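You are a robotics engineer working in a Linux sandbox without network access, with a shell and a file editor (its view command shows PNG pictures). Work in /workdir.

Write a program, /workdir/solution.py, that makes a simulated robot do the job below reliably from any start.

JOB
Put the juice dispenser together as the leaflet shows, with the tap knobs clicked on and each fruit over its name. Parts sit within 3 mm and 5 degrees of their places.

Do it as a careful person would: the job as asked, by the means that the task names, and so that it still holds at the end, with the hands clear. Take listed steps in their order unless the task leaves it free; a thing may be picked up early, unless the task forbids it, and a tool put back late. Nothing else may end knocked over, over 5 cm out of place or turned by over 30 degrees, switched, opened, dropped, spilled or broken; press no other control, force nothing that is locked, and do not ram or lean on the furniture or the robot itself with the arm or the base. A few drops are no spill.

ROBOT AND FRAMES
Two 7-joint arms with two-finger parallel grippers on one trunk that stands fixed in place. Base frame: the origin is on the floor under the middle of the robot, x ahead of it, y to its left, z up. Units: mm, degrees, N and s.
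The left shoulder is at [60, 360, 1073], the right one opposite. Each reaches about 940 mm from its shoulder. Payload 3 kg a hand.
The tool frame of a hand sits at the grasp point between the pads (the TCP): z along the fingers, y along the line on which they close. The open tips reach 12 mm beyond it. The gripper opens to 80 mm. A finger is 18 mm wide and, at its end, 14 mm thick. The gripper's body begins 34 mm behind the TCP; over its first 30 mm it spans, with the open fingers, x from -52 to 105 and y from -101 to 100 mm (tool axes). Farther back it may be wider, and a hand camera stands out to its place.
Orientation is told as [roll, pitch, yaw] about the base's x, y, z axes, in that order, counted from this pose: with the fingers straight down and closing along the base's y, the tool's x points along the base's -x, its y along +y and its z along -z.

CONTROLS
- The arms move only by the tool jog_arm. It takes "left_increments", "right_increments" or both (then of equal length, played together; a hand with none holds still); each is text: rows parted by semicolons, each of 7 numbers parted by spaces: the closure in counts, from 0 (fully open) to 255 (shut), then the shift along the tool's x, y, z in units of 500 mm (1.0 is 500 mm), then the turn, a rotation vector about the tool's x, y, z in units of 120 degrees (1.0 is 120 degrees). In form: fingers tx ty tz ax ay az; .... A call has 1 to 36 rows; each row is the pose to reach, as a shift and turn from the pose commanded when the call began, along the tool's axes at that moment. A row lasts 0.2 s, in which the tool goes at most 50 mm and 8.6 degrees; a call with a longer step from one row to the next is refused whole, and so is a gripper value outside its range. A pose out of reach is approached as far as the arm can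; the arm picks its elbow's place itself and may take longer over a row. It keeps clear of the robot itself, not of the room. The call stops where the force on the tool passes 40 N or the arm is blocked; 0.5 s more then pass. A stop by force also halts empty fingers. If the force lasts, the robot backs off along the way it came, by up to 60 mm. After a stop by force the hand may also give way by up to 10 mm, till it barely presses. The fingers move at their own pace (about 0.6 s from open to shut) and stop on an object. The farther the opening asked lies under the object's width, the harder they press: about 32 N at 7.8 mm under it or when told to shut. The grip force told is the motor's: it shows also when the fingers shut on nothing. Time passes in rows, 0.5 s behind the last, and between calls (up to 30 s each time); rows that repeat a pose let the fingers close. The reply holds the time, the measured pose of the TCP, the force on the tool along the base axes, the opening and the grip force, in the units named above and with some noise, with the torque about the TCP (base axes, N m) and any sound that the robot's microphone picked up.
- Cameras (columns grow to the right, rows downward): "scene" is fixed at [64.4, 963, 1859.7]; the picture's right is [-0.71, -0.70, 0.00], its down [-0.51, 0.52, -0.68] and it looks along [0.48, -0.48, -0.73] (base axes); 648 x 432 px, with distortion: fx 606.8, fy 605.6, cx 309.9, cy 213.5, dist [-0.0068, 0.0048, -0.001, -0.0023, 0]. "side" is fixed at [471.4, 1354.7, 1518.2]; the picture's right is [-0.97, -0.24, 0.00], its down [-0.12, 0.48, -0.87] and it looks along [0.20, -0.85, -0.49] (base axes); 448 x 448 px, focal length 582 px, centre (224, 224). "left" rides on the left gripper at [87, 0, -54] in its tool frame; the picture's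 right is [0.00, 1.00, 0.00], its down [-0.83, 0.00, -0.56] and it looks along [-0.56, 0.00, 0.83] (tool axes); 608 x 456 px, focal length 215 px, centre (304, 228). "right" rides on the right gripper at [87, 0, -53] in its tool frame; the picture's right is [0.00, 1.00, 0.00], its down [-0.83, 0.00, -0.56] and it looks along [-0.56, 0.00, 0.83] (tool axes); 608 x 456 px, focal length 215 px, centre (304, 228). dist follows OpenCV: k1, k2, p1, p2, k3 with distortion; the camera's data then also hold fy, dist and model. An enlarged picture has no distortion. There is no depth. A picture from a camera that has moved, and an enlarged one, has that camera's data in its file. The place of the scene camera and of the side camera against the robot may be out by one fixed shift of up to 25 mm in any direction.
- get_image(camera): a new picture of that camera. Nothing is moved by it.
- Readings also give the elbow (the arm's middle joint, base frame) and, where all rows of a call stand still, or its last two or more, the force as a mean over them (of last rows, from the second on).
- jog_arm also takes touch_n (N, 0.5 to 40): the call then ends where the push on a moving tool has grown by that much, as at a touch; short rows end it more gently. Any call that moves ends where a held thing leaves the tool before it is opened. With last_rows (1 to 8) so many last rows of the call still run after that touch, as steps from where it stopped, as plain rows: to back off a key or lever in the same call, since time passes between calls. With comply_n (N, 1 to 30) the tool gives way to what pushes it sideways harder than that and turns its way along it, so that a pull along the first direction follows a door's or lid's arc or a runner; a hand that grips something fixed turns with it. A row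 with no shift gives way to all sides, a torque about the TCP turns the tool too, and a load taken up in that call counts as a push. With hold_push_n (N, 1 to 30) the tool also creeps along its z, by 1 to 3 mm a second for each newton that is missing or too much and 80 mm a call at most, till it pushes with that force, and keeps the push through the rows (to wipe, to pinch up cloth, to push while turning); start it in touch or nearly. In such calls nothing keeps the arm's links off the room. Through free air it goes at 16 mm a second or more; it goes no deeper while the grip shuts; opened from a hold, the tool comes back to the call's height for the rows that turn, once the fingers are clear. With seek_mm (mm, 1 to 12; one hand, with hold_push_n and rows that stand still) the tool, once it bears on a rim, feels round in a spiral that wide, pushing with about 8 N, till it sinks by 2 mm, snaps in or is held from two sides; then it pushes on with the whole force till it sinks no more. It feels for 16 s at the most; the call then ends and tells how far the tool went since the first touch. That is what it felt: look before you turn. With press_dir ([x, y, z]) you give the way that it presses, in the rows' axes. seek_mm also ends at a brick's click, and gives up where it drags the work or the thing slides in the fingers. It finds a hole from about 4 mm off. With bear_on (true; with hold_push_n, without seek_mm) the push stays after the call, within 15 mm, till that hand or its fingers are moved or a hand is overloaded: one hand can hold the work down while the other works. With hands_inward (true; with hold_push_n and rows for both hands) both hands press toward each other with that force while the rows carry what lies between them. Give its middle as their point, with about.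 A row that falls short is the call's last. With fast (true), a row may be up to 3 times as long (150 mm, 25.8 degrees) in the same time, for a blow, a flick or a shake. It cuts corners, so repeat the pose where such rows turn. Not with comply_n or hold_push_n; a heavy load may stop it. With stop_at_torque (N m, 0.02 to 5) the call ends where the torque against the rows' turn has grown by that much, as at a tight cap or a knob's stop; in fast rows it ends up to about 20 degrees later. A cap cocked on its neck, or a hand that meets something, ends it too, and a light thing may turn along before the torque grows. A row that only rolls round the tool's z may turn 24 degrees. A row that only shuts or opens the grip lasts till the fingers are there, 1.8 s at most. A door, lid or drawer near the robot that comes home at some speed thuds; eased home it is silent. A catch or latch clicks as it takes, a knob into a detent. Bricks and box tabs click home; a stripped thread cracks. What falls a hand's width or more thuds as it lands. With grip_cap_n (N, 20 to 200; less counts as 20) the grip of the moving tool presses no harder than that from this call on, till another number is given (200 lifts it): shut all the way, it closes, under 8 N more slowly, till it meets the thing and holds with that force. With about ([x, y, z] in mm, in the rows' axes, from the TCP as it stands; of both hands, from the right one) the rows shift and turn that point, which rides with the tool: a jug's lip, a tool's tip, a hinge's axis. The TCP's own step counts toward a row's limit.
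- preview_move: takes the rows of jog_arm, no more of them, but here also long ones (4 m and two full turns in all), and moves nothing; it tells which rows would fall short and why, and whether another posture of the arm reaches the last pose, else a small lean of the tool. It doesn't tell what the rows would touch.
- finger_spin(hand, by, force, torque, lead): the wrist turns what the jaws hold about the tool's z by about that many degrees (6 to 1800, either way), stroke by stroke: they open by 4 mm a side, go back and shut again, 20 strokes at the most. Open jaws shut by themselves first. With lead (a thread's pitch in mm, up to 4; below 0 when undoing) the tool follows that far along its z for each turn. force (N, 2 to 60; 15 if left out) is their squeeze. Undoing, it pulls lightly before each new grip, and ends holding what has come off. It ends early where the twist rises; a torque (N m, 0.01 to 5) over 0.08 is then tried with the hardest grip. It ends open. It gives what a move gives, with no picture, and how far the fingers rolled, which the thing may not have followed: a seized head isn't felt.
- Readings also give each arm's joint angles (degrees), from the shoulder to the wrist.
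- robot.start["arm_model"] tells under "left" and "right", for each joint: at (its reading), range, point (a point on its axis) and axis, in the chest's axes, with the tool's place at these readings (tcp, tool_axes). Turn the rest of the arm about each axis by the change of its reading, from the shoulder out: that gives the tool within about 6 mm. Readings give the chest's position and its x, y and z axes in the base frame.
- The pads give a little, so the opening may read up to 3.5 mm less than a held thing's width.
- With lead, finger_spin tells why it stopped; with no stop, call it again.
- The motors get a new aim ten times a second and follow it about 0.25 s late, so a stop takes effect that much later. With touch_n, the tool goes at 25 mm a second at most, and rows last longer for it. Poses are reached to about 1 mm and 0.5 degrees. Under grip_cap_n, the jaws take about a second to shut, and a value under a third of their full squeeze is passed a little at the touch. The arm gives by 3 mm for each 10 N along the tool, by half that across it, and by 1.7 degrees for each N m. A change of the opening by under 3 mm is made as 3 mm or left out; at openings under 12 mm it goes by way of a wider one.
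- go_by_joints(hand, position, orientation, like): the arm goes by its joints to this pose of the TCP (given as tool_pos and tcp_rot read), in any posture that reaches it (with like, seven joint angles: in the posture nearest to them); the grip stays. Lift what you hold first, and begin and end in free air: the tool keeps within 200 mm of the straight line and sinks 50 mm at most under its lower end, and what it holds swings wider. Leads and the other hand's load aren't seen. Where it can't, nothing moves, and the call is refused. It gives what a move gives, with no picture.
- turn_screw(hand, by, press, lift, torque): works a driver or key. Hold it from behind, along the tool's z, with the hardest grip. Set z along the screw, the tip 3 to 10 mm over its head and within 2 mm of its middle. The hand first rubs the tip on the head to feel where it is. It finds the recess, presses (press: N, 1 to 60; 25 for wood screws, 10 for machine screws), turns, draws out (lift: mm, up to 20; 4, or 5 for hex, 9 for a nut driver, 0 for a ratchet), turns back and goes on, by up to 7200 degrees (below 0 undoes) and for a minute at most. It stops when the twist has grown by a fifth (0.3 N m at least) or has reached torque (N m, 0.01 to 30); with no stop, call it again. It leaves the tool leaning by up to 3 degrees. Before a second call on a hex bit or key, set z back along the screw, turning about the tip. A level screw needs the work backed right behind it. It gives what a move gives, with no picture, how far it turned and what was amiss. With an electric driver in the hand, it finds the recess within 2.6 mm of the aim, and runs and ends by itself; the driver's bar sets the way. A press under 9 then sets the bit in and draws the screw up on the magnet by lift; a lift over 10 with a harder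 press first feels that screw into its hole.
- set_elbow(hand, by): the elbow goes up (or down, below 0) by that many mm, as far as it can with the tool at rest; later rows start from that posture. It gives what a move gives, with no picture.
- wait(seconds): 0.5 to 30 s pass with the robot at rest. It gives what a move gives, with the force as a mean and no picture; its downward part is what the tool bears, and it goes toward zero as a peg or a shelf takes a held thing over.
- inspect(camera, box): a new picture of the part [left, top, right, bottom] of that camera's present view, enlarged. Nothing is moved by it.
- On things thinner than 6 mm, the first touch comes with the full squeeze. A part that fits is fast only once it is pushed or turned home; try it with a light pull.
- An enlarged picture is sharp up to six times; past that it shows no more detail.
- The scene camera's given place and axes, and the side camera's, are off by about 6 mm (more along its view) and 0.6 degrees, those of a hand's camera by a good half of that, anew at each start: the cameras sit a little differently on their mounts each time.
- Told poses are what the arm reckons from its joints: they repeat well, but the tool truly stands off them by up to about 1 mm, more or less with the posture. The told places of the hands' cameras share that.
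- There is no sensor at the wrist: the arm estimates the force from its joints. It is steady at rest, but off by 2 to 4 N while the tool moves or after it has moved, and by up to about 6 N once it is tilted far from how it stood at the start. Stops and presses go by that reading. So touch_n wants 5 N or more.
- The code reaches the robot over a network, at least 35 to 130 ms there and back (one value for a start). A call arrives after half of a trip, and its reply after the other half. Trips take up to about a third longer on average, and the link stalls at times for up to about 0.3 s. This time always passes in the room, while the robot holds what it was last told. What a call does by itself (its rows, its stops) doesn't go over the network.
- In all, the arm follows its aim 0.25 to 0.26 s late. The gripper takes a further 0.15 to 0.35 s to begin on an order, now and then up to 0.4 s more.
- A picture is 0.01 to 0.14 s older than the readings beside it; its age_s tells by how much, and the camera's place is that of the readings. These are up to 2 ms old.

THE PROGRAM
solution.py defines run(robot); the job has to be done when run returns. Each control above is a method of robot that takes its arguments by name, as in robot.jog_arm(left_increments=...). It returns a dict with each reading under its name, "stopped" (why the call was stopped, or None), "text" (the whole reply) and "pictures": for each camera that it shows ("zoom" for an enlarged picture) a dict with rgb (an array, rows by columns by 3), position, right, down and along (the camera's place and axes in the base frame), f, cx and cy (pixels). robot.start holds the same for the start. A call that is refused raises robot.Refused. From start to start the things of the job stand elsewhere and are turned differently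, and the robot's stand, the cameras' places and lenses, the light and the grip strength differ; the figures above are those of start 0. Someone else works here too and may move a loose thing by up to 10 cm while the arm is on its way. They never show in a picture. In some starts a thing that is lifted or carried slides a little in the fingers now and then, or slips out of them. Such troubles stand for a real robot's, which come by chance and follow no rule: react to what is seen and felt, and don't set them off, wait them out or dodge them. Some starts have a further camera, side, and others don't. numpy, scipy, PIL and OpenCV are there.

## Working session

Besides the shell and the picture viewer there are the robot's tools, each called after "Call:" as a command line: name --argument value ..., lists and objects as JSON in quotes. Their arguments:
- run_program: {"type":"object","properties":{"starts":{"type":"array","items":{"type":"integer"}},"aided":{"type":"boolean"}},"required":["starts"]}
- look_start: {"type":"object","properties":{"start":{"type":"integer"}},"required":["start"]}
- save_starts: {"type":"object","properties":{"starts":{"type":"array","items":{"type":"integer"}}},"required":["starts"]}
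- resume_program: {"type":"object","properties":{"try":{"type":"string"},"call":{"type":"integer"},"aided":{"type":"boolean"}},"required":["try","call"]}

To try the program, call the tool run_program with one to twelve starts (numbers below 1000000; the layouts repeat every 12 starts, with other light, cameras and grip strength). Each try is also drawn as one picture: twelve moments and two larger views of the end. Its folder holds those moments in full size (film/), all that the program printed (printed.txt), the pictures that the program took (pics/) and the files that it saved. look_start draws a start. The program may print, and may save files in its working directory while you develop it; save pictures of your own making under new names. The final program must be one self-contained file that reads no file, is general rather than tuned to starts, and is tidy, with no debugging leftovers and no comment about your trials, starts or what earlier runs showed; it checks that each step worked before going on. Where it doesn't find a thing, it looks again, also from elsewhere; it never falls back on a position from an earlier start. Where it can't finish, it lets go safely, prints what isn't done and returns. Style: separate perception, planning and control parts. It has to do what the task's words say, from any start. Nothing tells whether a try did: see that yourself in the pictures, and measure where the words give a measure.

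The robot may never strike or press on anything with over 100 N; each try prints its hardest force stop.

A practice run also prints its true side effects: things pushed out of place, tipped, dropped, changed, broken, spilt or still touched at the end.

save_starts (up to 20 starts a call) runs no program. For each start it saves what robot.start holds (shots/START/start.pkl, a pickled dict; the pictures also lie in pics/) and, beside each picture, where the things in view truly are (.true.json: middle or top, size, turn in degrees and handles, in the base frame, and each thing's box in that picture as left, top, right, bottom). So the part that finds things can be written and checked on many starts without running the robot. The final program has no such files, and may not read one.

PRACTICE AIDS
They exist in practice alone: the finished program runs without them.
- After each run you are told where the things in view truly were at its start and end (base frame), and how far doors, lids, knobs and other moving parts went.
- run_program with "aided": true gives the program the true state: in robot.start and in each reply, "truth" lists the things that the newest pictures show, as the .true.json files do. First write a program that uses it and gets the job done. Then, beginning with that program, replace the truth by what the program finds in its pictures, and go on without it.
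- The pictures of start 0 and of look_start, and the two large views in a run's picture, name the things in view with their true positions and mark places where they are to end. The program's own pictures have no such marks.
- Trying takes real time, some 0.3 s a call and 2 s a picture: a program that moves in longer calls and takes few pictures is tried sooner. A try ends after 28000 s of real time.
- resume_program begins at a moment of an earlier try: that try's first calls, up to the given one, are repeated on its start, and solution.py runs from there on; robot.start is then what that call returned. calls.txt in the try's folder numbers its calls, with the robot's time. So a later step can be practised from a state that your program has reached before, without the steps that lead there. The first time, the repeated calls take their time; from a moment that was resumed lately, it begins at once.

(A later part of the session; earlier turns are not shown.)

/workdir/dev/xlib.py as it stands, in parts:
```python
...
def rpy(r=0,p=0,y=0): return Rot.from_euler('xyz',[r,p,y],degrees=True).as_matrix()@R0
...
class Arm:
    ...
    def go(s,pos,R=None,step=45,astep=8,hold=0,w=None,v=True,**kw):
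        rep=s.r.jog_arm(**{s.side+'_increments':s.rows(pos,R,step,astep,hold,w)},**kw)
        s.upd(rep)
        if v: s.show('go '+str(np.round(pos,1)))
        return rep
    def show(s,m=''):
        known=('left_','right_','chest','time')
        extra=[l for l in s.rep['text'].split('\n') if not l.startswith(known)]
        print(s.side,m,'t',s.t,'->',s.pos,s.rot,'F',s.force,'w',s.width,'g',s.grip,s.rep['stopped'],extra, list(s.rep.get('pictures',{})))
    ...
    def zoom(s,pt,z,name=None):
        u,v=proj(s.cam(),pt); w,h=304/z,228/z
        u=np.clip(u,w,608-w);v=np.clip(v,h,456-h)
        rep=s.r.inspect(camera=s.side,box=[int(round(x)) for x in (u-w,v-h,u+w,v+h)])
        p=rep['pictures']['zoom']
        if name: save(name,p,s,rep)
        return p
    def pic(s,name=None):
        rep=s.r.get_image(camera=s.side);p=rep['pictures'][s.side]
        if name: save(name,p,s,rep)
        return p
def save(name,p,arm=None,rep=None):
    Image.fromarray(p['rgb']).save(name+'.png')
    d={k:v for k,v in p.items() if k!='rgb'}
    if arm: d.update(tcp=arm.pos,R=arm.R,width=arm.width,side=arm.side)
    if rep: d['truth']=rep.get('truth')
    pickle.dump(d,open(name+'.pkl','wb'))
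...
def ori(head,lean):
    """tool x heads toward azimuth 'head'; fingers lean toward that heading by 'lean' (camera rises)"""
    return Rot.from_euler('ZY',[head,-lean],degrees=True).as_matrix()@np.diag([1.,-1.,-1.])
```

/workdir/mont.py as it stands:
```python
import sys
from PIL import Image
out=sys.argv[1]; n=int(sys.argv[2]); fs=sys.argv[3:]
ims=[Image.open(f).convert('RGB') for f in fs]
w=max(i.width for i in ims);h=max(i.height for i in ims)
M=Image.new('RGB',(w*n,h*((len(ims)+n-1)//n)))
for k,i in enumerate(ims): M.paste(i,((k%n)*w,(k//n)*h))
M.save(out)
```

View /tmp/m.png

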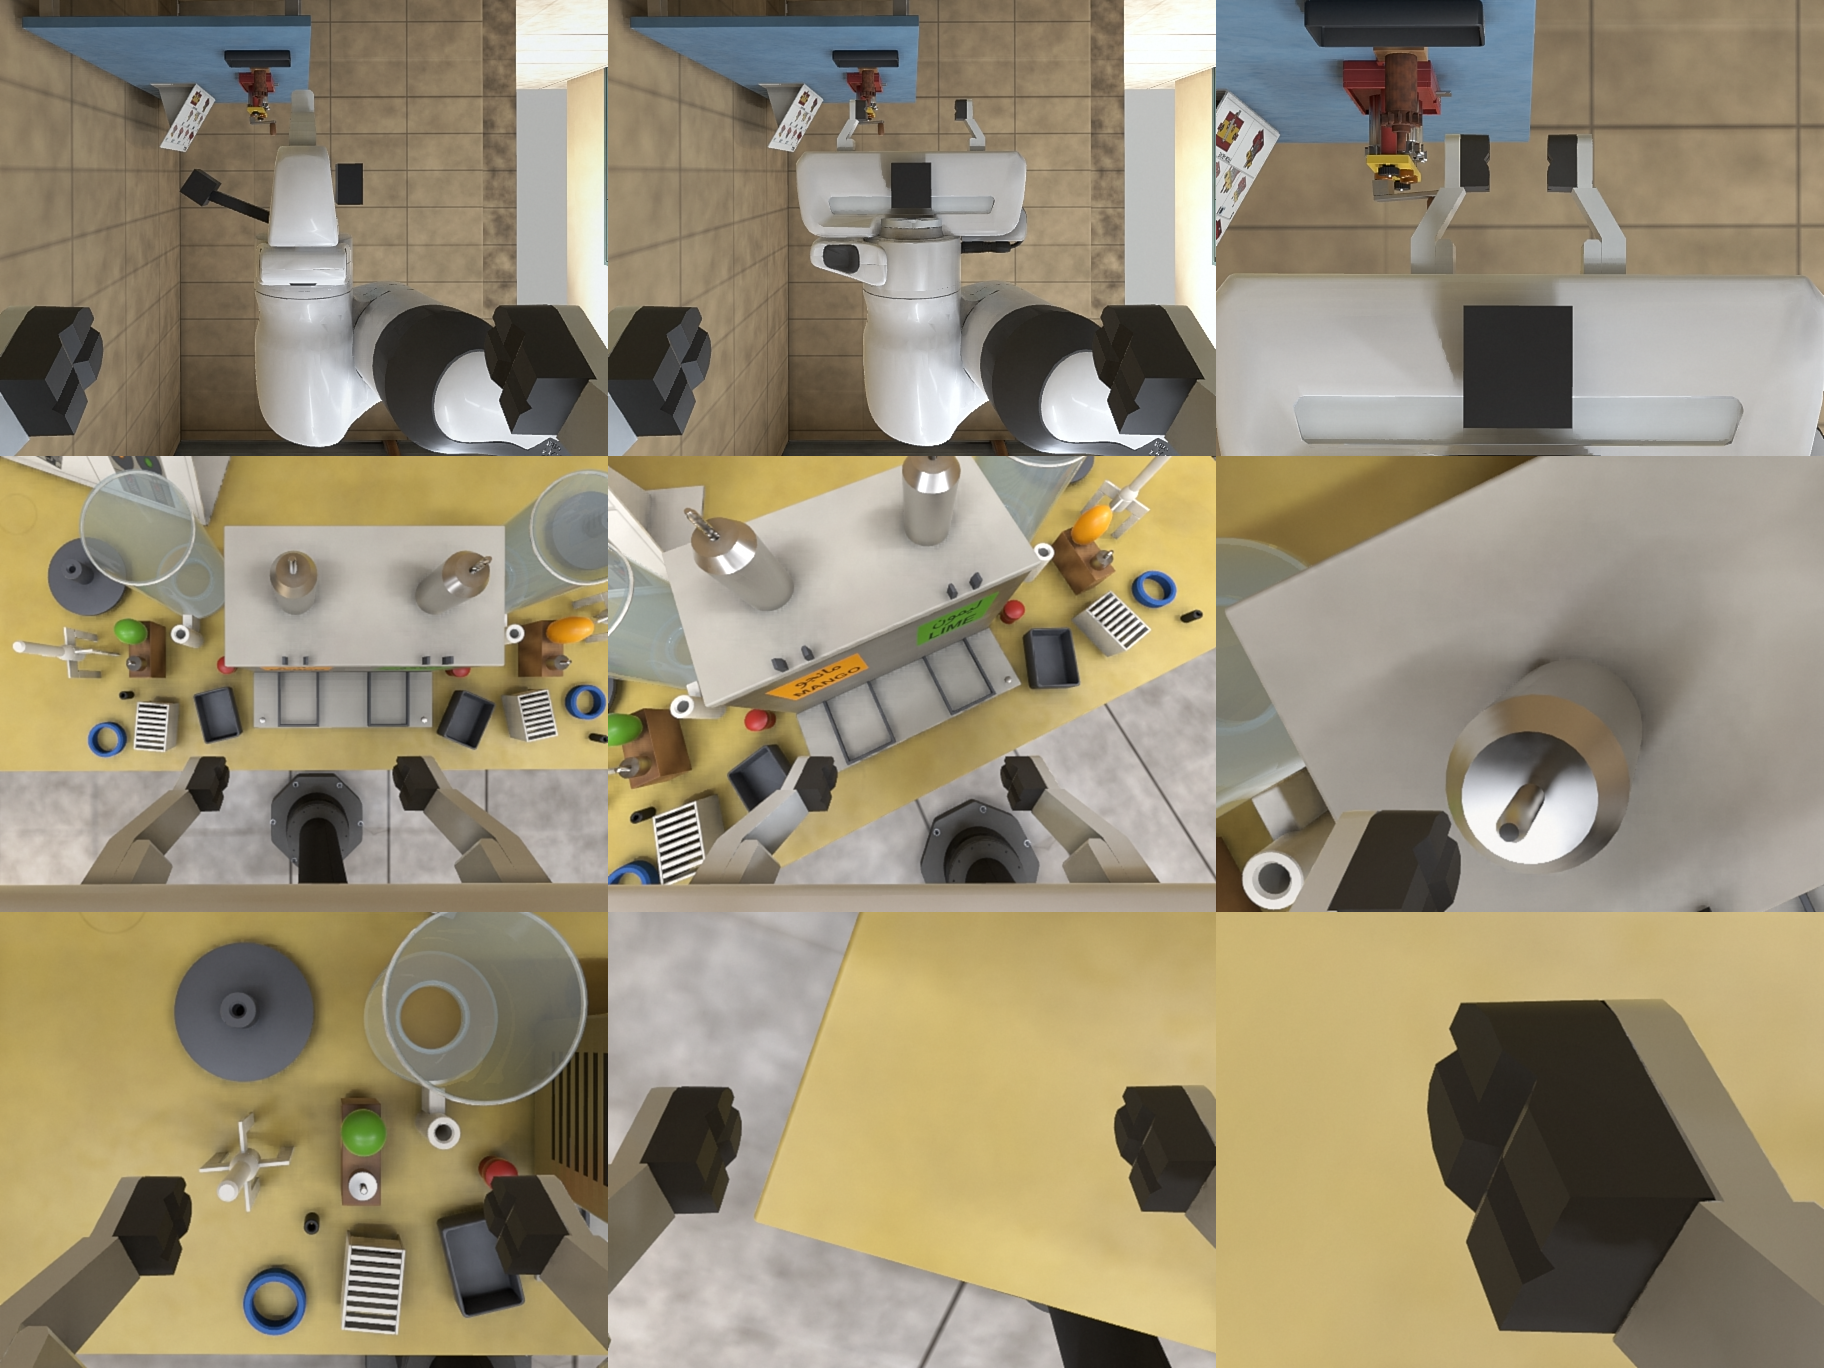

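```bash
cd /workdir; cat > /tmp/t.py <<'E'
from dev.ld import *
D='runs/005_start1/'
a,b=ld(D+'l3'),ld(D+'l4')
print('top FL',tri((a,224,209),(b,95,252)),'FR',tri((a,504,210),(b,432,106)),'sole FR',tri((a,432,271),(b,412,228)))
print('pin',tri((a,294,105),(b,81,57)))
for n,ax,val in (('h0',1,220.2),('h1',1,220.2),('h3',1,220)):
    c=ld(D+n)
    pts={'h0':[(293,90),(313,90),(280,147),(329,147),(270,240),(340,240),(338,163),(363,163),(363,204),(181,186),(196,168),(220,182),(200,207),(270,212),(270,224),(260,250),(348,250),(256,290),(352,290),(300,446)],
     'h1':[(245,100),(190,160),(200,152),(410,152),(418,165),(194,232),(412,236),(203,243),(203,275),(255,285),(352,285),(283,163),(322,207)],
     'h3':[(229,134),(245,134),(273,134),(273,191),(245,191),(229,185),(195,240),(195,272),(238,272),(238,240),(251,195),(331,134),(360,134),(268,160),(273,152),(273,166),(300,274),(247,306),(356,428)]}[n]
    for u,v in pts:
        P=onz(c,u,v,val,1)-[560,220,1060]; print(n,(u,v),P[[0,2]])
E
PYTHONPATH=. python3 /tmp/t.py
```

```text
Traceback (most recent call last):
  File "/tmp/t.py", line 1, in <module>
    from dev.ld import *
  File "/workdir/dev/ld.py", line 2, in <module>
    from xlib import *
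  File "/workdir/dev/xlib.py", line 1, in <module>
    import numpy as np, cv2, pickle
ModuleNotFoundError: No module named 'cv2'
```

```bash
cd /workdir; echo $PYTHONPATH; python3 - < /tmp/t.py
```

```text
top FL [699.05 145.48 868.8 ] FR [ 699.35 -146.63  867.89] sole FR [ 609.22 -145.73  743.16]
pin [769.5   69.73 935.51]
h0 (293, 90) [  9.21 -28.23]
h0 (313, 90) [ -9.1  -28.21]
h0 (280, 147) [21.16 23.92]
h0 (329, 147) [-23.72  23.96]
h0 (270, 240) [ 30.41 109.18]
h0 (340, 240) [-33.78 109.2 ]
h0 (338, 163) [-31.96  38.62]
h0 (363, 163) [-54.84  38.63]
h0 (363, 204) [-54.85  76.19]
h0 (181, 186) [112.01  59.6 ]
h0 (196, 168) [98.21 43.1 ]
h0 (220, 182) [76.21 55.95]
h0 (200, 207) [94.61 78.88]
h0 (270, 212) [30.38 83.49]
h0 (270, 224) [30.39 94.5 ]
h0 (260, 250) [ 39.59 118.36]
h0 (348, 250) [-41.11 118.37]
h0 (256, 290) [ 43.31 155.11]
h0 (352, 290) [-44.77 155.09]
h0 (300, 446) [  3.01 298.71]
h1 (245, 100) [ 53.12 -19.14]
h1 (190, 160) [103.65  35.76]
h1 (200, 152) [94.46 28.44]
h1 (410, 152) [-97.89  28.6 ]
h1 (418, 165) [-105.22   40.5 ]
h1 (194, 232) [100.1  101.83]
h1 (412, 236) [-99.77 105.54]
h1 (203, 243) [ 91.86 111.93]
h1 (203, 275) [ 91.91 141.34]
h1 (255, 285) [ 44.16 150.52]
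h1 (352, 285) [-44.83 150.5 ]
h1 (283, 163) [18.37 38.58]
h1 (322, 207) [-17.35  78.92]
h3 (229, 134) [ 24.4  -19.43]
h3 (245, 134) [ 18.99 -19.43]
h3 (273, 134) [  9.51 -19.42]
h3 (273, 191) [ 9.53 -0.15]
h3 (245, 191) [19.   -0.16]
h3 (229, 185) [24.41 -2.2 ]
h3 (195, 240) [35.94 16.39]
h3 (195, 272) [35.95 27.22]
h3 (238, 272) [21.39 27.23]
h3 (238, 240) [21.38 16.41]
h3 (251, 195) [16.97  1.19]
h3 (331, 134) [-10.1  -19.39]
h3 (360, 134) [-19.9  -19.38]
h3 (268, 160) [ 11.21 -10.63]
h3 (273, 152) [  9.52 -13.33]
h3 (273, 166) [ 9.52 -8.6 ]
h3 (300, 274) [ 0.41 27.92]
h3 (247, 306) [18.36 38.74]
h3 (356, 428) [-18.51  80.06]
```

```bash
mkdir -p /workdir/dev/src && cd /workdir && cat > dev/src/10_geometry.py <<'E'
"""Assemble the two-bowl juice dispenser in the order of its leaflet.

Lengths are in mm and angles in degrees; a pose is a 4 x 4 matrix in the robot's base frame.
The file runs: geometry, part models, perception, planning, control, the job.
"""
import itertools
from dataclasses import dataclass, field

import cv2
import numpy as np
from scipy.spatial.transform import Rotation

# ======================================================================================
# Geometry
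# ======================================================================================

UP = np.array([0.0, 0.0, 1.0])


def unit(v):
    return v / (np.linalg.norm(v, axis=-1, keepdims=True) + 1e-12)


def wrap(angle, period=360.0):
    return (angle + period / 2) % period - period / 2


def turn(axes, angles):
    return Rotation.from_euler(axes, angles, degrees=True).as_matrix()


def make_pose(position=(0, 0, 0), axes=None):
    pose = np.eye(4)
    pose[:3, 3] = position
    if axes is not None:
        pose[:3, :3] = axes
    return pose


def inverse(pose):
    return make_pose(-pose[:3, :3].T @ pose[:3, 3], pose[:3, :3].T)


def to_world(pose, points):
    return np.asarray(points, float) @ pose[:3, :3].T + pose[:3, 3]


def to_local(pose, points):
    return (np.asarray(points, float) - pose[:3, 3]) @ pose[:3, :3]


def shifted(pose, offset):
    return make_pose(pose[:3, 3] + offset, pose[:3, :3])


def nudged(pose, step, frame):
    """The pose after a shift (step[:3]) and a turn (step[3:], radians) given in a frame."""
    return frame @ make_pose(step[:3], Rotation.from_rotvec(step[3:]).as_matrix()) @ inverse(frame) @ pose


def difference(pose, reference, frame):
    """The step that nudged() needs to take the reference to the pose."""
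    change = inverse(frame) @ pose @ inverse(reference) @ frame
    return np.r_[change[:3, 3], Rotation.from_matrix(change[:3, :3]).as_rotvec()]


def azimuth(v):
    return np.degrees(np.arctan2(v[1], v[0]))


def angle_between(a, b):
    return np.degrees(np.arccos(np.clip(unit(a) @ unit(b), -1, 1)))


def slab_crossing(points, eye, low, high):
    """Where the sight lines from points (0) to the eye (1) enter and leave a box."""
    way = eye - points
    way = np.where(np.abs(way) < 1e-9, 1e-9, way)
    a, b = (low - points) / way, (high - points) / way
    return np.maximum(np.minimum(a, b).max(1), 0), np.minimum(np.maximum(a, b).min(1), 1)


def line_samples(a, b, spacing):
    """Points along a straight edge, clear of its corners, with their tangents."""
    a, b = np.asarray(a, float), np.asarray(b, float)
    count = sample_count(np.linalg.norm(b - a), spacing)
    share = 0.05 + 0.9 * (np.arange(count) + 0.5) / max(count, 1)
    return np.hstack([a + share[:, None] * (b - a), np.tile(unit(b - a), (count, 1))])


def sample_count(length, spacing):
    return int(min(round(length / spacing), 90))


class Box:
    """A cuboid with its sides along the axes. Outline rows: point, tangent, on-silhouette flag."""

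    def __init__(self, xs, ys, zs):
        self.low, self.high = np.sort(np.array([xs, ys, zs], float), axis=1).T
        self.opaque = True

    def distance(self, points):
        gap = np.maximum(self.low - points, points - self.high)
        return np.linalg.norm(np.maximum(gap, 0), axis=-1) + np.minimum(gap.max(-1), 0)

    def hides(self, points, eye, grow):
        enter, leave = slab_crossing(points, eye, self.low - grow, self.high + grow)
        return enter < leave

    def outline(self, eye, spacing):
        rows = []
        bounds = np.array([self.low, self.high])
        facing = np.array([eye < self.low, eye > self.high])
        for along, i, j in itertools.product(range(3), (0, 1), (0, 1)):
            p, q = (along + 1) % 3, (along + 2) % 3
            if facing[i, p] or facing[j, q]:
                ends = bounds.copy()
                ends[:, p], ends[:, q] = bounds[i, p], bounds[j, q]
                line = line_samples(*ends, spacing)
                rows.append(np.c_[line, np.full(len(line), facing[i, p] != facing[j, q])])
        return np.vstack(rows) if rows else np.zeros((0, 7))

    def convex_pieces(self):
        return [np.array(list(itertools.product(*zip(self.low, self.high))))]

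    def skin(self, spacing):
        ticks = [np.linspace(a, b, int(np.ceil((b - a) / spacing)) + 1) for a, b in zip(self.low, self.high)]
        points = np.stack(np.meshgrid(*ticks), -1).reshape(-1, 3)
        return points[self.distance(points) > -1e-6]


class Lathe:
    """A solid of revolution about an upright axis; its (radius, height) profile runs anticlockwise."""

    CREASE = np.cos(np.radians(40))

    def __init__(self, profile, at=(0, 0), opaque=True):
        self.profile = np.array(profile, float)
        self.sides = np.roll(self.profile, -1, 0) - self.profile
        self.normals = unit(self.sides[:, ::-1] * [1, -1])
        self.real = self.profile[:, 0] + np.roll(self.profile[:, 0], -1) > 0
        self.at = np.array([*at, 0.0])
        radius = self.profile[:, 0].max()
        self.low = self.at + [-radius, -radius, self.profile[:, 1].min()]
        self.high = self.at + [radius, radius, self.profile[:, 1].max()]
        self.opaque = opaque

    def distance(self, points):
        r = np.hypot(points[..., 0] - self.at[0], points[..., 1] - self.at[1])
        z = points[..., 2]
        nearest, inside = np.full(r.shape, np.inf), np.zeros(r.shape, bool)
        for (r0, z0), (dr, dz) in zip(self.profile[self.real], self.sides[self.real]):
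            share = np.clip(((r - r0) * dr + (z - z0) * dz) / (dr * dr + dz * dz), 0, 1)
            nearest = np.minimum(nearest, np.hypot(r - r0 - share * dr, z - z0 - share * dz))
            if dz:
                inside ^= ((z0 > z) != (z0 + dz > z)) & (r < r0 + (z - z0) * dr / dz)
        return np.where(inside, -nearest, nearest)

    def hides(self, points, eye, grow):
        enter, leave = slab_crossing(points, eye, self.low - grow, self.high + grow)
        hidden = (enter < leave) & self.opaque
        if hidden.any():
            share = np.linspace(enter[hidden], leave[hidden], 24)[..., None]
            hidden[hidden] = self.distance(points[hidden] + share * (eye - points[hidden])).min(0) < grow
        return hidden

    def ring(self, r, z, angles):
        return self.at + np.c_[r * np.cos(angles), r * np.sin(angles), np.full(len(angles), z)]

    def outline(self, eye, spacing):
        rows = []
        ex, ey, ez = eye - self.at
        for k, (r, z) in enumerate(self.profile):
            angles = np.linspace(0, 2 * np.pi, sample_count(2 * np.pi * r, spacing), endpoint=False)
            sight = np.c_[ex * np.cos(angles) + ey * np.sin(angles) - r, np.full(len(angles), ez - z)]
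            before, after = sight @ self.normals[k - 1] > 0, sight @ self.normals[k] > 0
            creased = self.normals[k - 1] @ self.normals[k] < self.CREASE
            circle = np.c_[self.ring(r, z, angles), -np.sin(angles), np.cos(angles), 0 * angles, before != after]
            rows.append(circle[(before != after) | (creased & before)])
            dr, dz = self.sides[k]
            if self.real[k] and dz > 0:
                cosine = (r + (ez - z) * dr / dz) / (np.hypot(ex, ey) + 1e-9)
                if abs(cosine) < 0.98:
                    grazing = np.arctan2(ey, ex) + np.arccos(cosine) * np.array([-1, 1])
                    for a, b in zip(self.ring(r, z, grazing), self.ring(r + dr, z + dz, grazing)):
                        line = line_samples(a, b, spacing)
                        rows.append(np.c_[line, np.ones(len(line))])
        return np.vstack(rows)

    def convex_pieces(self):
        angles = np.linspace(0, 2 * np.pi, 25)
        bore = self.profile[:, 0].min()
        if bore > 10:
            return [np.vstack([self.ring(r, z, angles[k:k + 2]) for r, z in self.profile]) for k in range(24)]
        return [np.vstack([self.ring(r, z, angles), self.ring(r + dr, z + dz, angles)])
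                for (r, z), (dr, dz) in zip(self.profile, self.sides) if dz > 0]

    def skin(self, spacing):
        rings = []
        for start, side in zip(self.profile[self.real], self.sides[self.real]):
            for share in np.arange(0, 1, 1 / np.ceil(np.linalg.norm(side) / spacing)):
                r, z = start + share * side
                count = int(2 * np.pi * r / spacing) + 4
                rings.append(self.ring(r, z, np.arange(count) * 2 * np.pi / count))
        return np.vstack(rings)


class Shape:
    """A union of solids, with flat marks (pairs of end points) that show as edges too."""

    def __init__(self, solids, marks=()):
        self.solids, self.marks = list(solids), list(marks)
        self.low = np.min([s.low for s in self.solids], axis=0)
        self.high = np.max([s.high for s in self.solids], axis=0)

    def distance(self, points):
        return np.min([s.distance(points) for s in self.solids], axis=0)

    def hides(self, points, eye, grow):
        return np.any([s.hides(points, eye, grow) for s in self.solids], axis=0)

    def outline(self, eye, spacing):
        rows = [s.outline(eye, spacing) for s in self.solids]
        for a, b in self.marks:
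            line = line_samples(a, b, spacing)
            rows.append(np.c_[line, np.ones(len(line))])
        rows = np.vstack(rows)
        return rows[~self.hides(rows[:, :3], eye, -0.15)]
E
cat > /tmp/t.py <<'E'
from dev.ld import *
D='runs/005_start1/'
a,b=ld(D+'l3'),ld(D+'l4')
o=np.array([769.5,0,740])
print('back',onz(a,225,70,868)-o,onz(a,504,70,868)-o)
print('frame',[onz(a,u,v,747)-o for u,v in((278,270),(320,270),(368,270),(409,270))])
print('lugs',[onz(a,u,v,872)-o for u,v in((285,205),(306,205),(426,205),(448,205))])
print('label',[onz(b,u,v,701,0)-o for u,v in((155,238),(173,247),(261,211),(257,198),(307,178),(312,190),(380,162),(391,137))])
c=ld('runs/004_start0/b_post'); 
c=ld('runs/003_start0/leaf');print('leaf',onz(c,191,145,740),onz(c,423,140,740))
c2=ld('runs/004_start0/g_w80')
E
python3 - < /tmp/t.py; cd runs/005_start2;  python3 ../../mont.py /tmp/m.png 2 l0z.png r3z.png r7z.png r7b.png
```

```text
back [ 75.48 143.1  128.  ] [  75.58 -147.44  128.  ]
frame [array([-157.37,  102.78,    7.  ]), array([-157.41,   35.09,    7.  ]), array([-157.46,  -42.29,    7.  ]), array([-157.5 , -108.41,    7.  ])]
lugs [array([-65.3 ,  80.47, 132.  ]), array([-65.3 ,  58.92, 132.  ]), array([-65.34, -64.31, 132.  ]), array([-65.35, -86.92, 132.  ])]
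label [array([-68.5 , 119.51, 100.77]), array([-68.5 , 128.72,  59.6 ]), array([-68.5 ,  28.87,  50.58]), array([-68.5 ,  24.42,  91.13]), array([-68.5, -28.7,  86.7]), array([-68.5 , -35.95,  45.21]), array([ -68.5 , -131.43,   37.29]), array([ -68.5 , -120.1 ,   96.97])]
leaf [996.54 238.2  740.  ] [986.69 668.97 740.  ]
```

View /tmp/m.png

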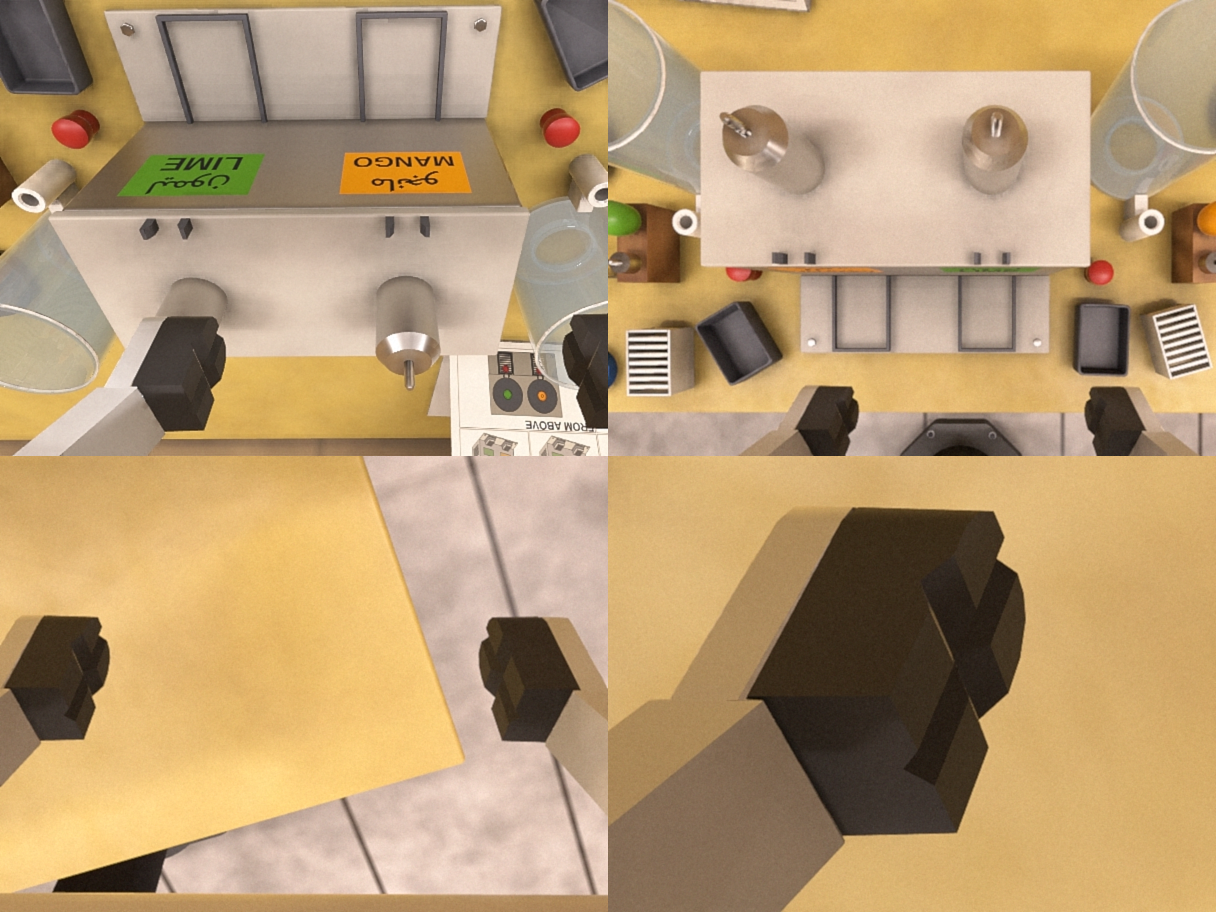

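```bash
cd /workdir && cat > dev/src/30_edges.py <<'E'
# ======================================================================================
# Perception: pictures and edges
# ======================================================================================


class View:
    """A picture with its camera's pose (x right, y down, z along the view) and the hand in it."""

    def __init__(self, picture, mount, opening):
        axes = np.array([picture["right"], picture["down"], picture["along"]], float).T
        told = make_pose(picture["position"], Rotation.from_matrix(axes).as_matrix())
        self.tool = told @ inverse(NOMINAL_MOUNT)
        self.mount, self.opening = mount, opening
        self.focal, self.centre = picture["f"], np.array([picture["cx"], picture["cy"]]) - 0.5
        self.rgb = cv2.GaussianBlur(np.asarray(picture["rgb"], np.float32), (0, 0), 0.8)
        self.size = np.array(self.rgb.shape[1::-1])

    @property
    def pose(self):
        return self.tool @ self.mount

    @property
    def eye(self):
        return self.pose[:3, 3]

    def project(self, points):
        local = to_local(self.pose, points)
        return self.centre + self.focal * local[..., :2] / np.maximum(local[..., 2:], 1.0)

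    def rays(self, pixels):
        flat = (np.asarray(pixels, float) - self.centre) / self.focal
        return unit(np.concatenate([flat, np.ones_like(flat[..., :1])], -1) @ self.pose[:3, :3].T)

    def on_level(self, pixels, height):
        rays = self.rays(pixels)
        return self.eye + rays * (height - self.eye[2]) / np.minimum(rays[..., 2:], -1e-3)

    def covers(self, pixels, margin=0):
        return np.all((pixels >= margin) & (pixels <= self.size - 1 - margin), axis=-1)

    def colours(self, pixels):
        pixels = np.asarray(pixels, np.float32)
        return cv2.remap(self.rgb, pixels[..., 0], pixels[..., 1], cv2.INTER_LINEAR,
                         borderMode=cv2.BORDER_REPLICATE)

    def hidden(self, points, blockers):
        """Which points lie behind the hand itself or one of the (shape, pose) blockers."""
        hidden = hand_shape(self.opening).hides(to_local(self.tool, points), self.mount[:3, 3], 1.0)
        for shape, pose in blockers:
            hidden |= shape.hides(to_local(pose, points), to_local(pose, self.eye), -0.3)
        return hidden


class Outline:
    """The edges of a posed shape that a view should show, and where they turn up in it."""

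    def __init__(self, view, shape, pose, blockers=(), gap=5.0):
        self.view = view
        middle = to_world(pose, (shape.low + shape.high) / 2)
        self.scale = view.focal / max(to_local(view.pose, middle)[2], 60.0)
        rows = shape.outline(to_local(pose, view.eye), gap / self.scale)
        points = to_world(pose, rows[:, :3])
        keep = view.covers(view.project(points), 3) & (to_local(view.pose, points)[:, 2] > 15)
        if blockers is not None:
            keep[keep] = ~view.hidden(points[keep], blockers)
        self.shown = keep[rows[:, 6] > 0].mean() if len(rows) else 0.0
        self.points, self.outer = points[keep], rows[keep, 6] > 0
        self.pixels = view.project(self.points)
        along = unit(view.project(self.points + 0.05 * rows[keep, 3:6] @ pose[:3, :3].T) - self.pixels)
        self.normals = along[:, ::-1] * [1, -1]

    def contrast(self, reach):
        """Edge strength across the outline, from -reach to reach pixels."""
        steps = np.arange(-reach - 1, reach + 2)[None, :, None]
        colours = self.view.colours(self.pixels[:, None] + steps * self.normals[:, None])
        return np.linalg.norm(colours[:, 2:] - colours[:, :-2], axis=2) / 2

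    def gradients(self):
        """How many pixels each edge moves along its normal for a millimetre along each base axis."""
        local = to_local(self.view.pose, self.points)
        inward = -(self.normals * local[:, :2]).sum(1) / local[:, 2]
        return (np.c_[self.normals, inward] * self.view.focal / local[:, 2:]) @ self.view.pose[:3, :3].T

    def jacobian(self, frame):
        """The same for a step of nudged() in the frame."""
        gradients = self.gradients() @ frame[:3, :3]
        return np.hstack([gradients, np.cross(to_local(frame, self.points), gradients)])

    def match(self, reach):
        """Offset in pixels of the likeliest edge near each sample, and a weight for it."""
        if not len(self.points):
            return np.zeros(0), np.zeros(0)
        strength = self.contrast(reach + 1)
        steps = np.arange(-reach, reach + 1)
        before, here, after = strength[:, :-2], strength[:, 1:-1], strength[:, 2:]
        merit = np.sqrt(here) * (here >= before) * (here >= after) * np.exp(-(steps / reach) ** 2)
        pick = (np.arange(len(merit)), merit.argmax(1))
        bend = np.minimum(before[pick] - 2 * here[pick] + after[pick], -1e-3)
        offsets = steps[pick[1]] + np.clip((before[pick] - after[pick]) / (2 * bend), -0.5, 0.5)
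        return offsets, np.clip((here[pick] - 2.5) / 6, 0, 1) * (merit[pick] > 0)

    def support(self):
        """The share of the silhouette that lies on an edge of the picture."""
        offsets, weights = self.match(3)
        hit = (np.abs(offsets) < max(1.3, 0.3 * self.scale)) & (weights > 0.1)
        return hit[self.outer].mean() if self.outer.sum() >= 6 else 0.0
E
cat > dev/ba.py <<'E'
import sys,pickle,glob
from PIL import Image
exec(open('/workdir/dev/src/10_geometry.py').read())
np.set_printoptions(precision=2,suppress=True,linewidth=170)
NOMINAL_MOUNT=make_pose([86.8,0,-53.2],turn('YZ',[-34.23,90]))
def hand_shape(w):
    s=[Box((-22,22),(-102,102),(-113,-34))]
    for k in(1,-1):
        s+=[Box((-9,9),(k*w/2,k*(w/2+14.5)),(-7,12)),Box((-10,10),(k*(w/2+7),k*(w/2+21)),(-16,-7)),Box((-11,11),(k*(w/2+10),k*(w/2+27)),(-34,-16))]
    return Shape(s)
exec(open('/workdir/dev/src/30_edges.py').read())
def ld(n):
    d=pickle.load(open(n+'.pkl','rb'));d['rgb']=np.array(Image.open(n+'.png').convert('RGB'));return d
def draw(v,outs,name,k=1):
    im=cv2.resize(np.clip(v.rgb,0,255).astype(np.uint8),None,fx=k,fy=k,interpolation=cv2.INTER_CUBIC)
    for o in outs:
        for p,f in zip(o.pixels,o.outer): cv2.circle(im,(int(round(((p[0]+.5)*k-.5)*8)),int(round(((p[1]+.5)*k-.5)*8))),6,(255,0,255) if f else (0,255,255),-1,cv2.LINE_AA,3)
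    if name: Image.fromarray(im).save(name)
    return im
def dimjac(o,build,dims,keys,pose):
    """edge motion per unit of each dimension, by nearest line of the changed outline"""
    from scipy.spatial import cKDTree
    eye=to_local(pose,o.view.eye);L=to_local(pose,o.points);g=o.gradients()@pose[:3,:3];J=np.zeros((len(L),len(keys)))
    def allrows(d):
        sh=build(d);rows=[s.outline(eye,5/o.scale)[:,:6] for s in sh.solids]+[line_samples(a,b,5/o.scale) for a,b in sh.marks]
        return np.vstack(rows)
    if not len(L): return J
    for j,k in enumerate(keys):
        d=dict(dims);d[k]+=0.002;r=allrows(d);dist,i=cKDTree(r[:,:3]).query(L)
        J[:,j]=np.where(dist<0.01,((r[i,:3]-L)*g).sum(1)/0.002,0)
    return J
E
cat > dev/ba1.py <<'E'
exec(open('/workdir/dev/ba.py').read())
D=dict(tx0=-71,tx1=75.5,ty=146,tz=128,sx=-160.5,sy=146,sz=3,fy=70,fw=29.3,fb=4.,fx=-153,fz=8,py=70,pr=20,pz=170,pr2=14,pz2=180,nr=3,nz=196,lx=-69,ly0=28,ly1=114,lz0=55,lz1=105,
  m1y=9.3,m1x=9,m2y=8.2,m2z=-7,m3x=-9,m4z=11.,m5y=0.)
def base(d):
    s=[Box((d['tx0'],d['tx1']),(-d['ty'],d['ty']),(d['tz']-4,d['tz'])),Box((d['lx'],d['tx1']-2),(-d['ty']+2,d['ty']-2),(0,d['tz']-3)),Box((d['sx'],d['lx']+1),(-d['sy'],d['sy']),(0,d['sz']))];m=[]
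    for k in(1,-1):
        y=k*d['fy']
        for j in(1,-1): s.append(Box((d['fx']-d['fb'],d['lx']+1),(y+j*d['fw'],y+j*(d['fw']+d['fb'])),(d['sz'],d['fz'])))
        s.append(Box((d['fx']-d['fb'],d['fx']),(y-d['fw']-1,y+d['fw']+1),(d['sz'],d['fz'])))
        s.append(Lathe([(0,d['tz']),(d['pr'],d['tz']),(d['pr'],d['pz']),(d['pr2'],d['pz2']),(d['nr'],d['pz2']),(d['nr'],d['nz']-1.5),(d['nr']-1.2,d['nz']),(0,d['nz'])],(0,k*d['py'])))
        c=[(d['lx']-.1,k*a,b) for a,b in((d['ly0'],d['lz0']),(d['ly1'],d['lz0']),(d['ly1'],d['lz1']),(d['ly0'],d['lz1']))]
        m+=list(zip(c,c[1:]+c[:1]))
    return Shape(s,m)
def pads(d,w):
    m=[]
    for k in(1,-1):
        f=lambda x,y,z:(x,k*(w/2+y),z)
        m+=[(f(d['m1x'],d['m1y'],-6),f(d['m1x'],d['m1y'],6)),(f(7,d['m2y'],d['m2z']),f(-8,d['m2y'],d['m2z'])),(f(d['m3x'],.5,d['m2z']),f(d['m3x'],7.5,d['m2z'])),(f(7,.5,d['m4z']),f(7,8.5,d['m4z'])),(f(-3,d['m5y'],d['m2z']),f(-8.5,d['m5y'],d['m2z']))]
    return Shape([Box((-1e-3,1e-3),(-1e-3,1e-3),(-1e-3,1e-3))],m)
if __name__=='__main__':
  usetcp=len(sys.argv)>1
  sets=[]
  for s in(1,2,4):
    for h in 'lr':
        vs=[]
        for n in('0','0z','1','2','3','3z','4','5','5z','7z','7a','7b'):
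            p=ld(f'/workdir/runs/005_start{s}/{h}{n}');v=View(p,NOMINAL_MOUNT,80.);v.name=f'{s}{h}{n}';v.tcp=p['tcp']
            if usetcp: v.tool[:3,3]=p['tcp']
            vs.append(v)
        sets.append(dict(views=vs,mount=NOMINAL_MOUNT.copy(),pose=make_pose([769.5,0,740])))
  keys=[k for k in D if k not in('m1x','sz')]
  for it,reach in enumerate([14,14,10,10,8,6,5,4,3,3,2,2]):
    nk=len(keys);N=nk+12*len(sets);H=np.zeros((N,N));b=np.zeros(N);rep=[]
    for i,S in enumerate(sets):
        for v in S['views']:
            v.mount=S['mount'];fing=v.name[2]=='7'
            todo=[(lambda d:pads(d,80),v.tool,True)] if fing else [(base,S['pose'],False)]
            if it<3 and v.focal<220: todo.append((lambda d:pads(d,80),v.tool,True))
            if it<3 and v.focal>220: continue
            for build,pose,f in todo:
                o=Outline(v,build(D),pose,None if f else (),gap=5 if it>2 or not f else 1.)
                rc=reach*(3 if f and 2<it<8 else 1)
                e,w=o.match(rc);w=w/(1+(e/(rc/4))**2)
                J=np.zeros((len(e),N))
                if it>=3: J[:,:nk]=dimjac(o,build,D,keys,pose)
                J[:,nk+12*i:nk+12*i+6]=-o.jacobian(v.pose)
                if not f: J[:,nk+12*i+6:nk+12*i+12]=o.jacobian(pose)
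                if f: w=w*(300/v.focal)
                H+=J.T@(J*w[:,None]);b+=J.T@(w*e);v.o=o
                if it==11:
                    G=o.gradients();rep.append((v.name,len(e),np.median(np.abs(e[w>0])),np.linalg.solve(G.T@(G*w[:,None]),G.T@(w*e)),v.tool[:3,3]-v.tcp))
    damp=np.r_[np.full(nk,.5),np.tile([.1,.1,.1,1e4,1e4,1e4,.01,.01,.01,1e12,1e12,10],len(sets))]
    x=np.linalg.solve(H+np.diag(damp),b)
    for j,k in enumerate(keys): D[k]+=x[j]
    for i,S in enumerate(sets):
        S['mount']=nudged(S['mount'],x[nk+12*i:nk+12*i+6],S['mount']);S['pose']=nudged(S['pose'],x[nk+12*i+6:nk+12*i+12],S['pose'])
  print({k:round(float(v),2) for k,v in D.items()})
  for S in sets: print(S['views'][0].name,S['mount'][:3,3]-NOMINAL_MOUNT[:3,3],np.degrees(difference(S['mount'],NOMINAL_MOUNT,NOMINAL_MOUNT)[3:]),S['pose'][:3,3],azimuth(S['pose'][:3,0]).round(2))
  for r in rep[:24]: print(r[0],r[1],round(r[2],2),r[3],r[4])
  print('rms shift',np.sqrt(np.mean([r[3]**2 for r in rep if r[0][2]!='7'],0)))
  pickle.dump({S['views'][0].name[:2]:S['mount'] for S in sets},open('/tmp/mounts.pkl','wb'))
  vs=sets[2]['views'];Image.fromarray(np.vstack([np.hstack([draw(vs[i],[vs[i].o],None) for i in r]) for r in((1,6),(8,10))])).save('/tmp/m.png')
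E
export OMP_NUM_THREADS=1 OPENBLAS_NUM_THREADS=1; (python3 dev/ba1.py tcp | grep -v '^[124][lr][0-9a-z]* [0-9]' > /tmp/o2.txt); time python3 dev/ba1.py; cat /tmp/o2.txt
```

```text
{'tx0': -73.17, 'tx1': 72.64, 'ty': 145.69, 'tz': 125.65, 'sx': -162.46, 'sy': 144.02, 'sz': 3.0, 'fy': 72.12, 'fw': 28.47, 'fb': 5.12, 'fx': -155.44, 'fz': 4.51, 'py': 71.82, 'pr': 19.57, 'pz': 168.83, 'pr2': 13.98, 'pz2': 176.9, 'nr': 2.4, 'nz': 193.07, 'lx': -71.18, 'ly0': 29.82, 'ly1': 115.13, 'lz0': 53.06, 'lz1': 103.14, 'm1y': 9.18, 'm1x': 9.0, 'm2y': 7.46, 'm2z': -5.63, 'm3x': -6.97, 'm4z': 11.73, 'm5y': -1.57}
1l0 [ 2.24 -3.42  2.48] [0.1  0.06 0.08] [775.47   0.91 742.47] 0.07
1r0 [-7.92  1.92  4.24] [-0.25 -0.06  0.21] [774.1   -0.05 741.48] -0.12
2l0 [-0.52 -1.47  4.87] [ 0.07 -0.48  0.6 ] [774.05   0.52 742.47] -0.0
2r0 [0.8  2.15 0.21] [ 0.16 -0.1  -0.17] [774.86  -1.04 742.68] -0.05
4l0 [ 1.55 -0.72  1.06] [-0.09  0.23 -0.26] [775.94   0.09 742.23] 0.12
4r0 [-0.31  1.7  -0.74] [ 0.22  0.2  -0.17] [775.23   0.78 743.35] -0.08
1l0 633 0.21 [ 0.05  0.02 -0.1 ] [0.7  1.03 0.01]
1l0z 1273 0.34 [-0.   -0.05  0.09] [0.71 1.06 0.12]
1l1 781 0.31 [ 0.04  0.12 -0.01] [ 0.7   1.14 -0.19]
1l2 679 0.32 [-0.08  0.28  0.09] [ 0.41  1.17 -0.08]
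1l3 744 0.23 [ 0.14 -0.13 -0.04] [ 0.07  1.22 -0.24]
1l3z 1036 0.23 [ 0.05 -0.05 -0.05] [ 0.06  1.21 -0.24]
1l4 893 0.25 [-0.23 -0.    0.01] [-0.11  1.43 -0.56]
1l5 407 0.34 [-0.07  0.06 -0.18] [ 0.23  1.42 -0.23]
1l5z 300 0.61 [-0.04  0.12 -0.07] [ 0.25  1.5  -0.25]
1l7z 97 0.16 [ 0.02  0.01 -0.  ] [0.32 0.76 0.02]
1l7a 133 0.26 [-0.01 -0.04 -0.04] [0.32 0.67 0.02]
1l7b 133 0.58 [ 0.24 -0.04  0.21] [0.32 0.57 0.02]
1r0 635 0.3 [-0.1  -0.17  0.12] [-2.97 -0.06 -1.21]
1r0z 1050 0.41 [-0.18 -0.08  0.13] [-2.87 -0.07 -1.22]
1r1 778 0.61 [-0.2   0.01  0.19] [-2.77 -0.81 -1.24]
1r2 698 0.65 [-0.38 -0.08  0.51] [-1.02 -2.03 -0.85]
1r3 794 0.36 [ 0.08 -0.02 -0.07] [0.92 0.11 0.09]
1r3z 1100 0.6 [ 0.03 -0.   -0.09] [1.01 0.04 0.1 ]
1r4 899 0.37 [0.2  0.01 0.04] [0.63 1.11 0.56]
1r5 399 0.7 [0.28 0.05 0.19] [ 0.65  0.99 -0.18]
1r5z 301 0.9 [ 0.09  0.04 -0.04] [ 0.58  1.08 -0.19]
1r7z 85 0.95 [-0.29  0.1  -0.13] [ 1.08 -0.56 -0.33]
1r7a 143 0.52 [-0.16  0.08 -0.05] [ 1.08 -0.58 -0.23]
1r7b 143 1.3 [-0.13  0.3  -0.33] [ 1.09 -0.48 -0.24]
rms shift [0.11 0.11 0.15]
{'tx0': -73.2, 'tx1': 72.64, 'ty': 145.7, 'tz': 125.61, 'sx': -162.5, 'sy': 144.0, 'sz': 3.0, 'fy': 72.11, 'fw': 28.47, 'fb': 5.11, 'fx': -155.48, 'fz': 4.47, 'py': 71.86, 'pr': 19.61, 'pz': 169.54, 'pr2': 13.98, 'pz2': 176.82, 'nr': 2.51, 'nz': 192.91, 'lx': -71.23, 'ly0': 29.82, 'ly1': 115.07, 'lz0': 53.02, 'lz1': 103.11, 'm1y': 9.17, 'm1x': 9.0, 'm2y': 7.13, 'm2z': -6.27, 'm3x': -6.4, 'm4z': 11.41, 'm5y': -1.76}
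1l0 [ 2.25 -3.36  2.22] [0.04 0.04 0.1 ] [774.99  -0.31 742.95] 0.05
1r0 [-7.63  1.9   3.33] [ 0.14 -0.08  0.21] [774.84  -0.26 742.7 ] -0.14
2l0 [-0.49 -1.42  4.58] [ 0.03 -0.49  0.62] [775.    -0.34 742.88] -0.01
2r0 [ 0.72  2.11 -0.07] [ 0.13 -0.08 -0.13] [775.2   -0.   742.78] -0.1
4l0 [ 1.5  -0.61  0.78] [-0.12  0.19 -0.19] [774.9    0.15 742.54] 0.03
4r0 [-0.36  1.7  -1.01] [ 0.19  0.19 -0.19] [775.73  -0.42 743.4 ] -0.04
rms shift [0.08 0.1  0.17]
real	1m17.946s
user	1m17.698s
sys	0m0.131s
```

View /tmp/m.png

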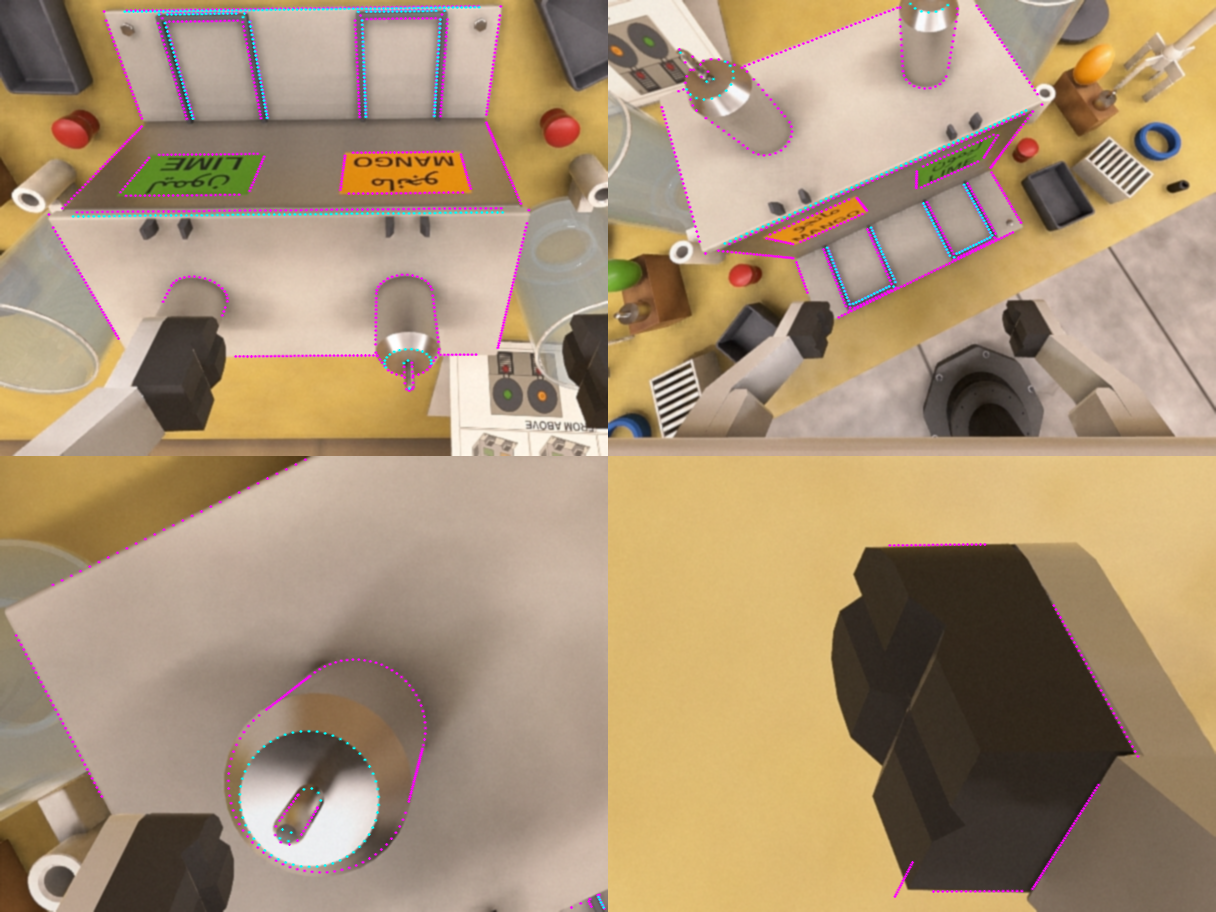

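```bash
cd /workdir && cat >> dev/xlib.py <<'E'
def look(A,target,head,elev,dist,z,name,off=0):
    """camera on the 'head' side of target, elev degrees from the vertical"""
    R=ori(head,34.2-elev+off)
    d=Rot.from_euler('z',head,degrees=True).apply([np.sin(np.radians(elev)),0,np.cos(np.radians(elev))])
    A.go(np.array(target)+d*dist-R@[87,0,-54],R,hold=2,v=False)
    if A.rep['stopped'] or 'out of reach' in A.rep['text']: A.show(name)
    A.zoom(target,z,name)
E
cat > dev/e4.py <<'E'
def run(robot):
    L=Arm(robot,'left');R=Arm(robot,'right')
    T={}
    for t in robot.start['truth']:
        if t['centre'][1]>0: T[t['name']]=np.array(t['centre'])
    for A,s in ((L,1),(R,-1)):
        A.go([520,s*420,1100],rpy(),v=False)
    for A,s in ((R,-1),(L,1)):
        n=A.side[0];k=dict(hold=2,v=False)
        A.go([620,s*60,1020],rpy(),**k);A.pic(n+'0');A.zoom([760,0,820],2,n+'0z')
        A.go([740,s*150,1000],rpy(0,0,-s*30),**k);A.pic(n+'1')
        A.go([660,s*100,1020],rpy(0,0,-s*90),**k);A.pic(n+'2')
        A.go([640,s*60,1000],ori(s*0,34),**k);A.pic(n+'3');A.zoom([740,0,820],1.4,n+'3z')
        A.go([600,s*20,930],ori(-s*25,45),**k);A.pic(n+'4');A.zoom([775,s*72,905],4,n+'4p');A.zoom([708,s*72,872],6,n+'4l');A.zoom([660,s*72,745],4,n+'4f')
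        A.go([760,s*40,960],ori(-s*25,30),**k);A.pic(n+'5');A.zoom([775,s*72,900],3,n+'5z')
        A.go([780,s*330,1000],ori(0,34),**k)
        A.go([700,s*620,860],ori(s*20,20),**k);A.pic(n+'7');A.zoom(A.pos,2,n+'7z');A.zoom(A.pos+A.R@[0,45,0],6,n+'7a');A.zoom(A.pos+A.R@[0,-45,0],6,n+'7b')
        A.go([520,s*400,1100],ori(s*90,0),**k)
    look(L,[640,72,745],90,40,260,6,'l8f');L.zoom([708,72,872],6,'l8l');L.zoom([775,72,905],4,'l8p')
    L.go([560,200,1000],ori(170,0),v=False)
    look(L,[708,72,872],180,70,170,6,'l9l');L.zoom([775,72,905],6,'l9p');L.zoom([640,72,745],3,'l9f')
    L.go([560,300,1000],ori(180,0),v=False)
    T['knob']=np.array([690,200,752]);T['lime']=np.array([757,305,785]);T['tap']=np.array([755,240,765]);T['block']=np.array([735,305,770]);T['tap piston'][2]=785
    for nm,z in (('drip pan',4),('drip grid',4),('bowl seal',5),('paddle bearing',6),('stirring paddle',3.5),('bowl lid',3),('block',4),('lime',6),('tap piston',6),('tap',6),('dispenser bowl',2),('knob',6)):
        for j,(h,e) in enumerate(((180,10),(180,45),(95,40))):
            look(L,T[nm],h,e,230 if j else 200,z,'p_'+nm.split()[-1]+str(j))
E
cat dev/xlib.py dev/e4.py > solution.py
```

```text
(no output)
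```

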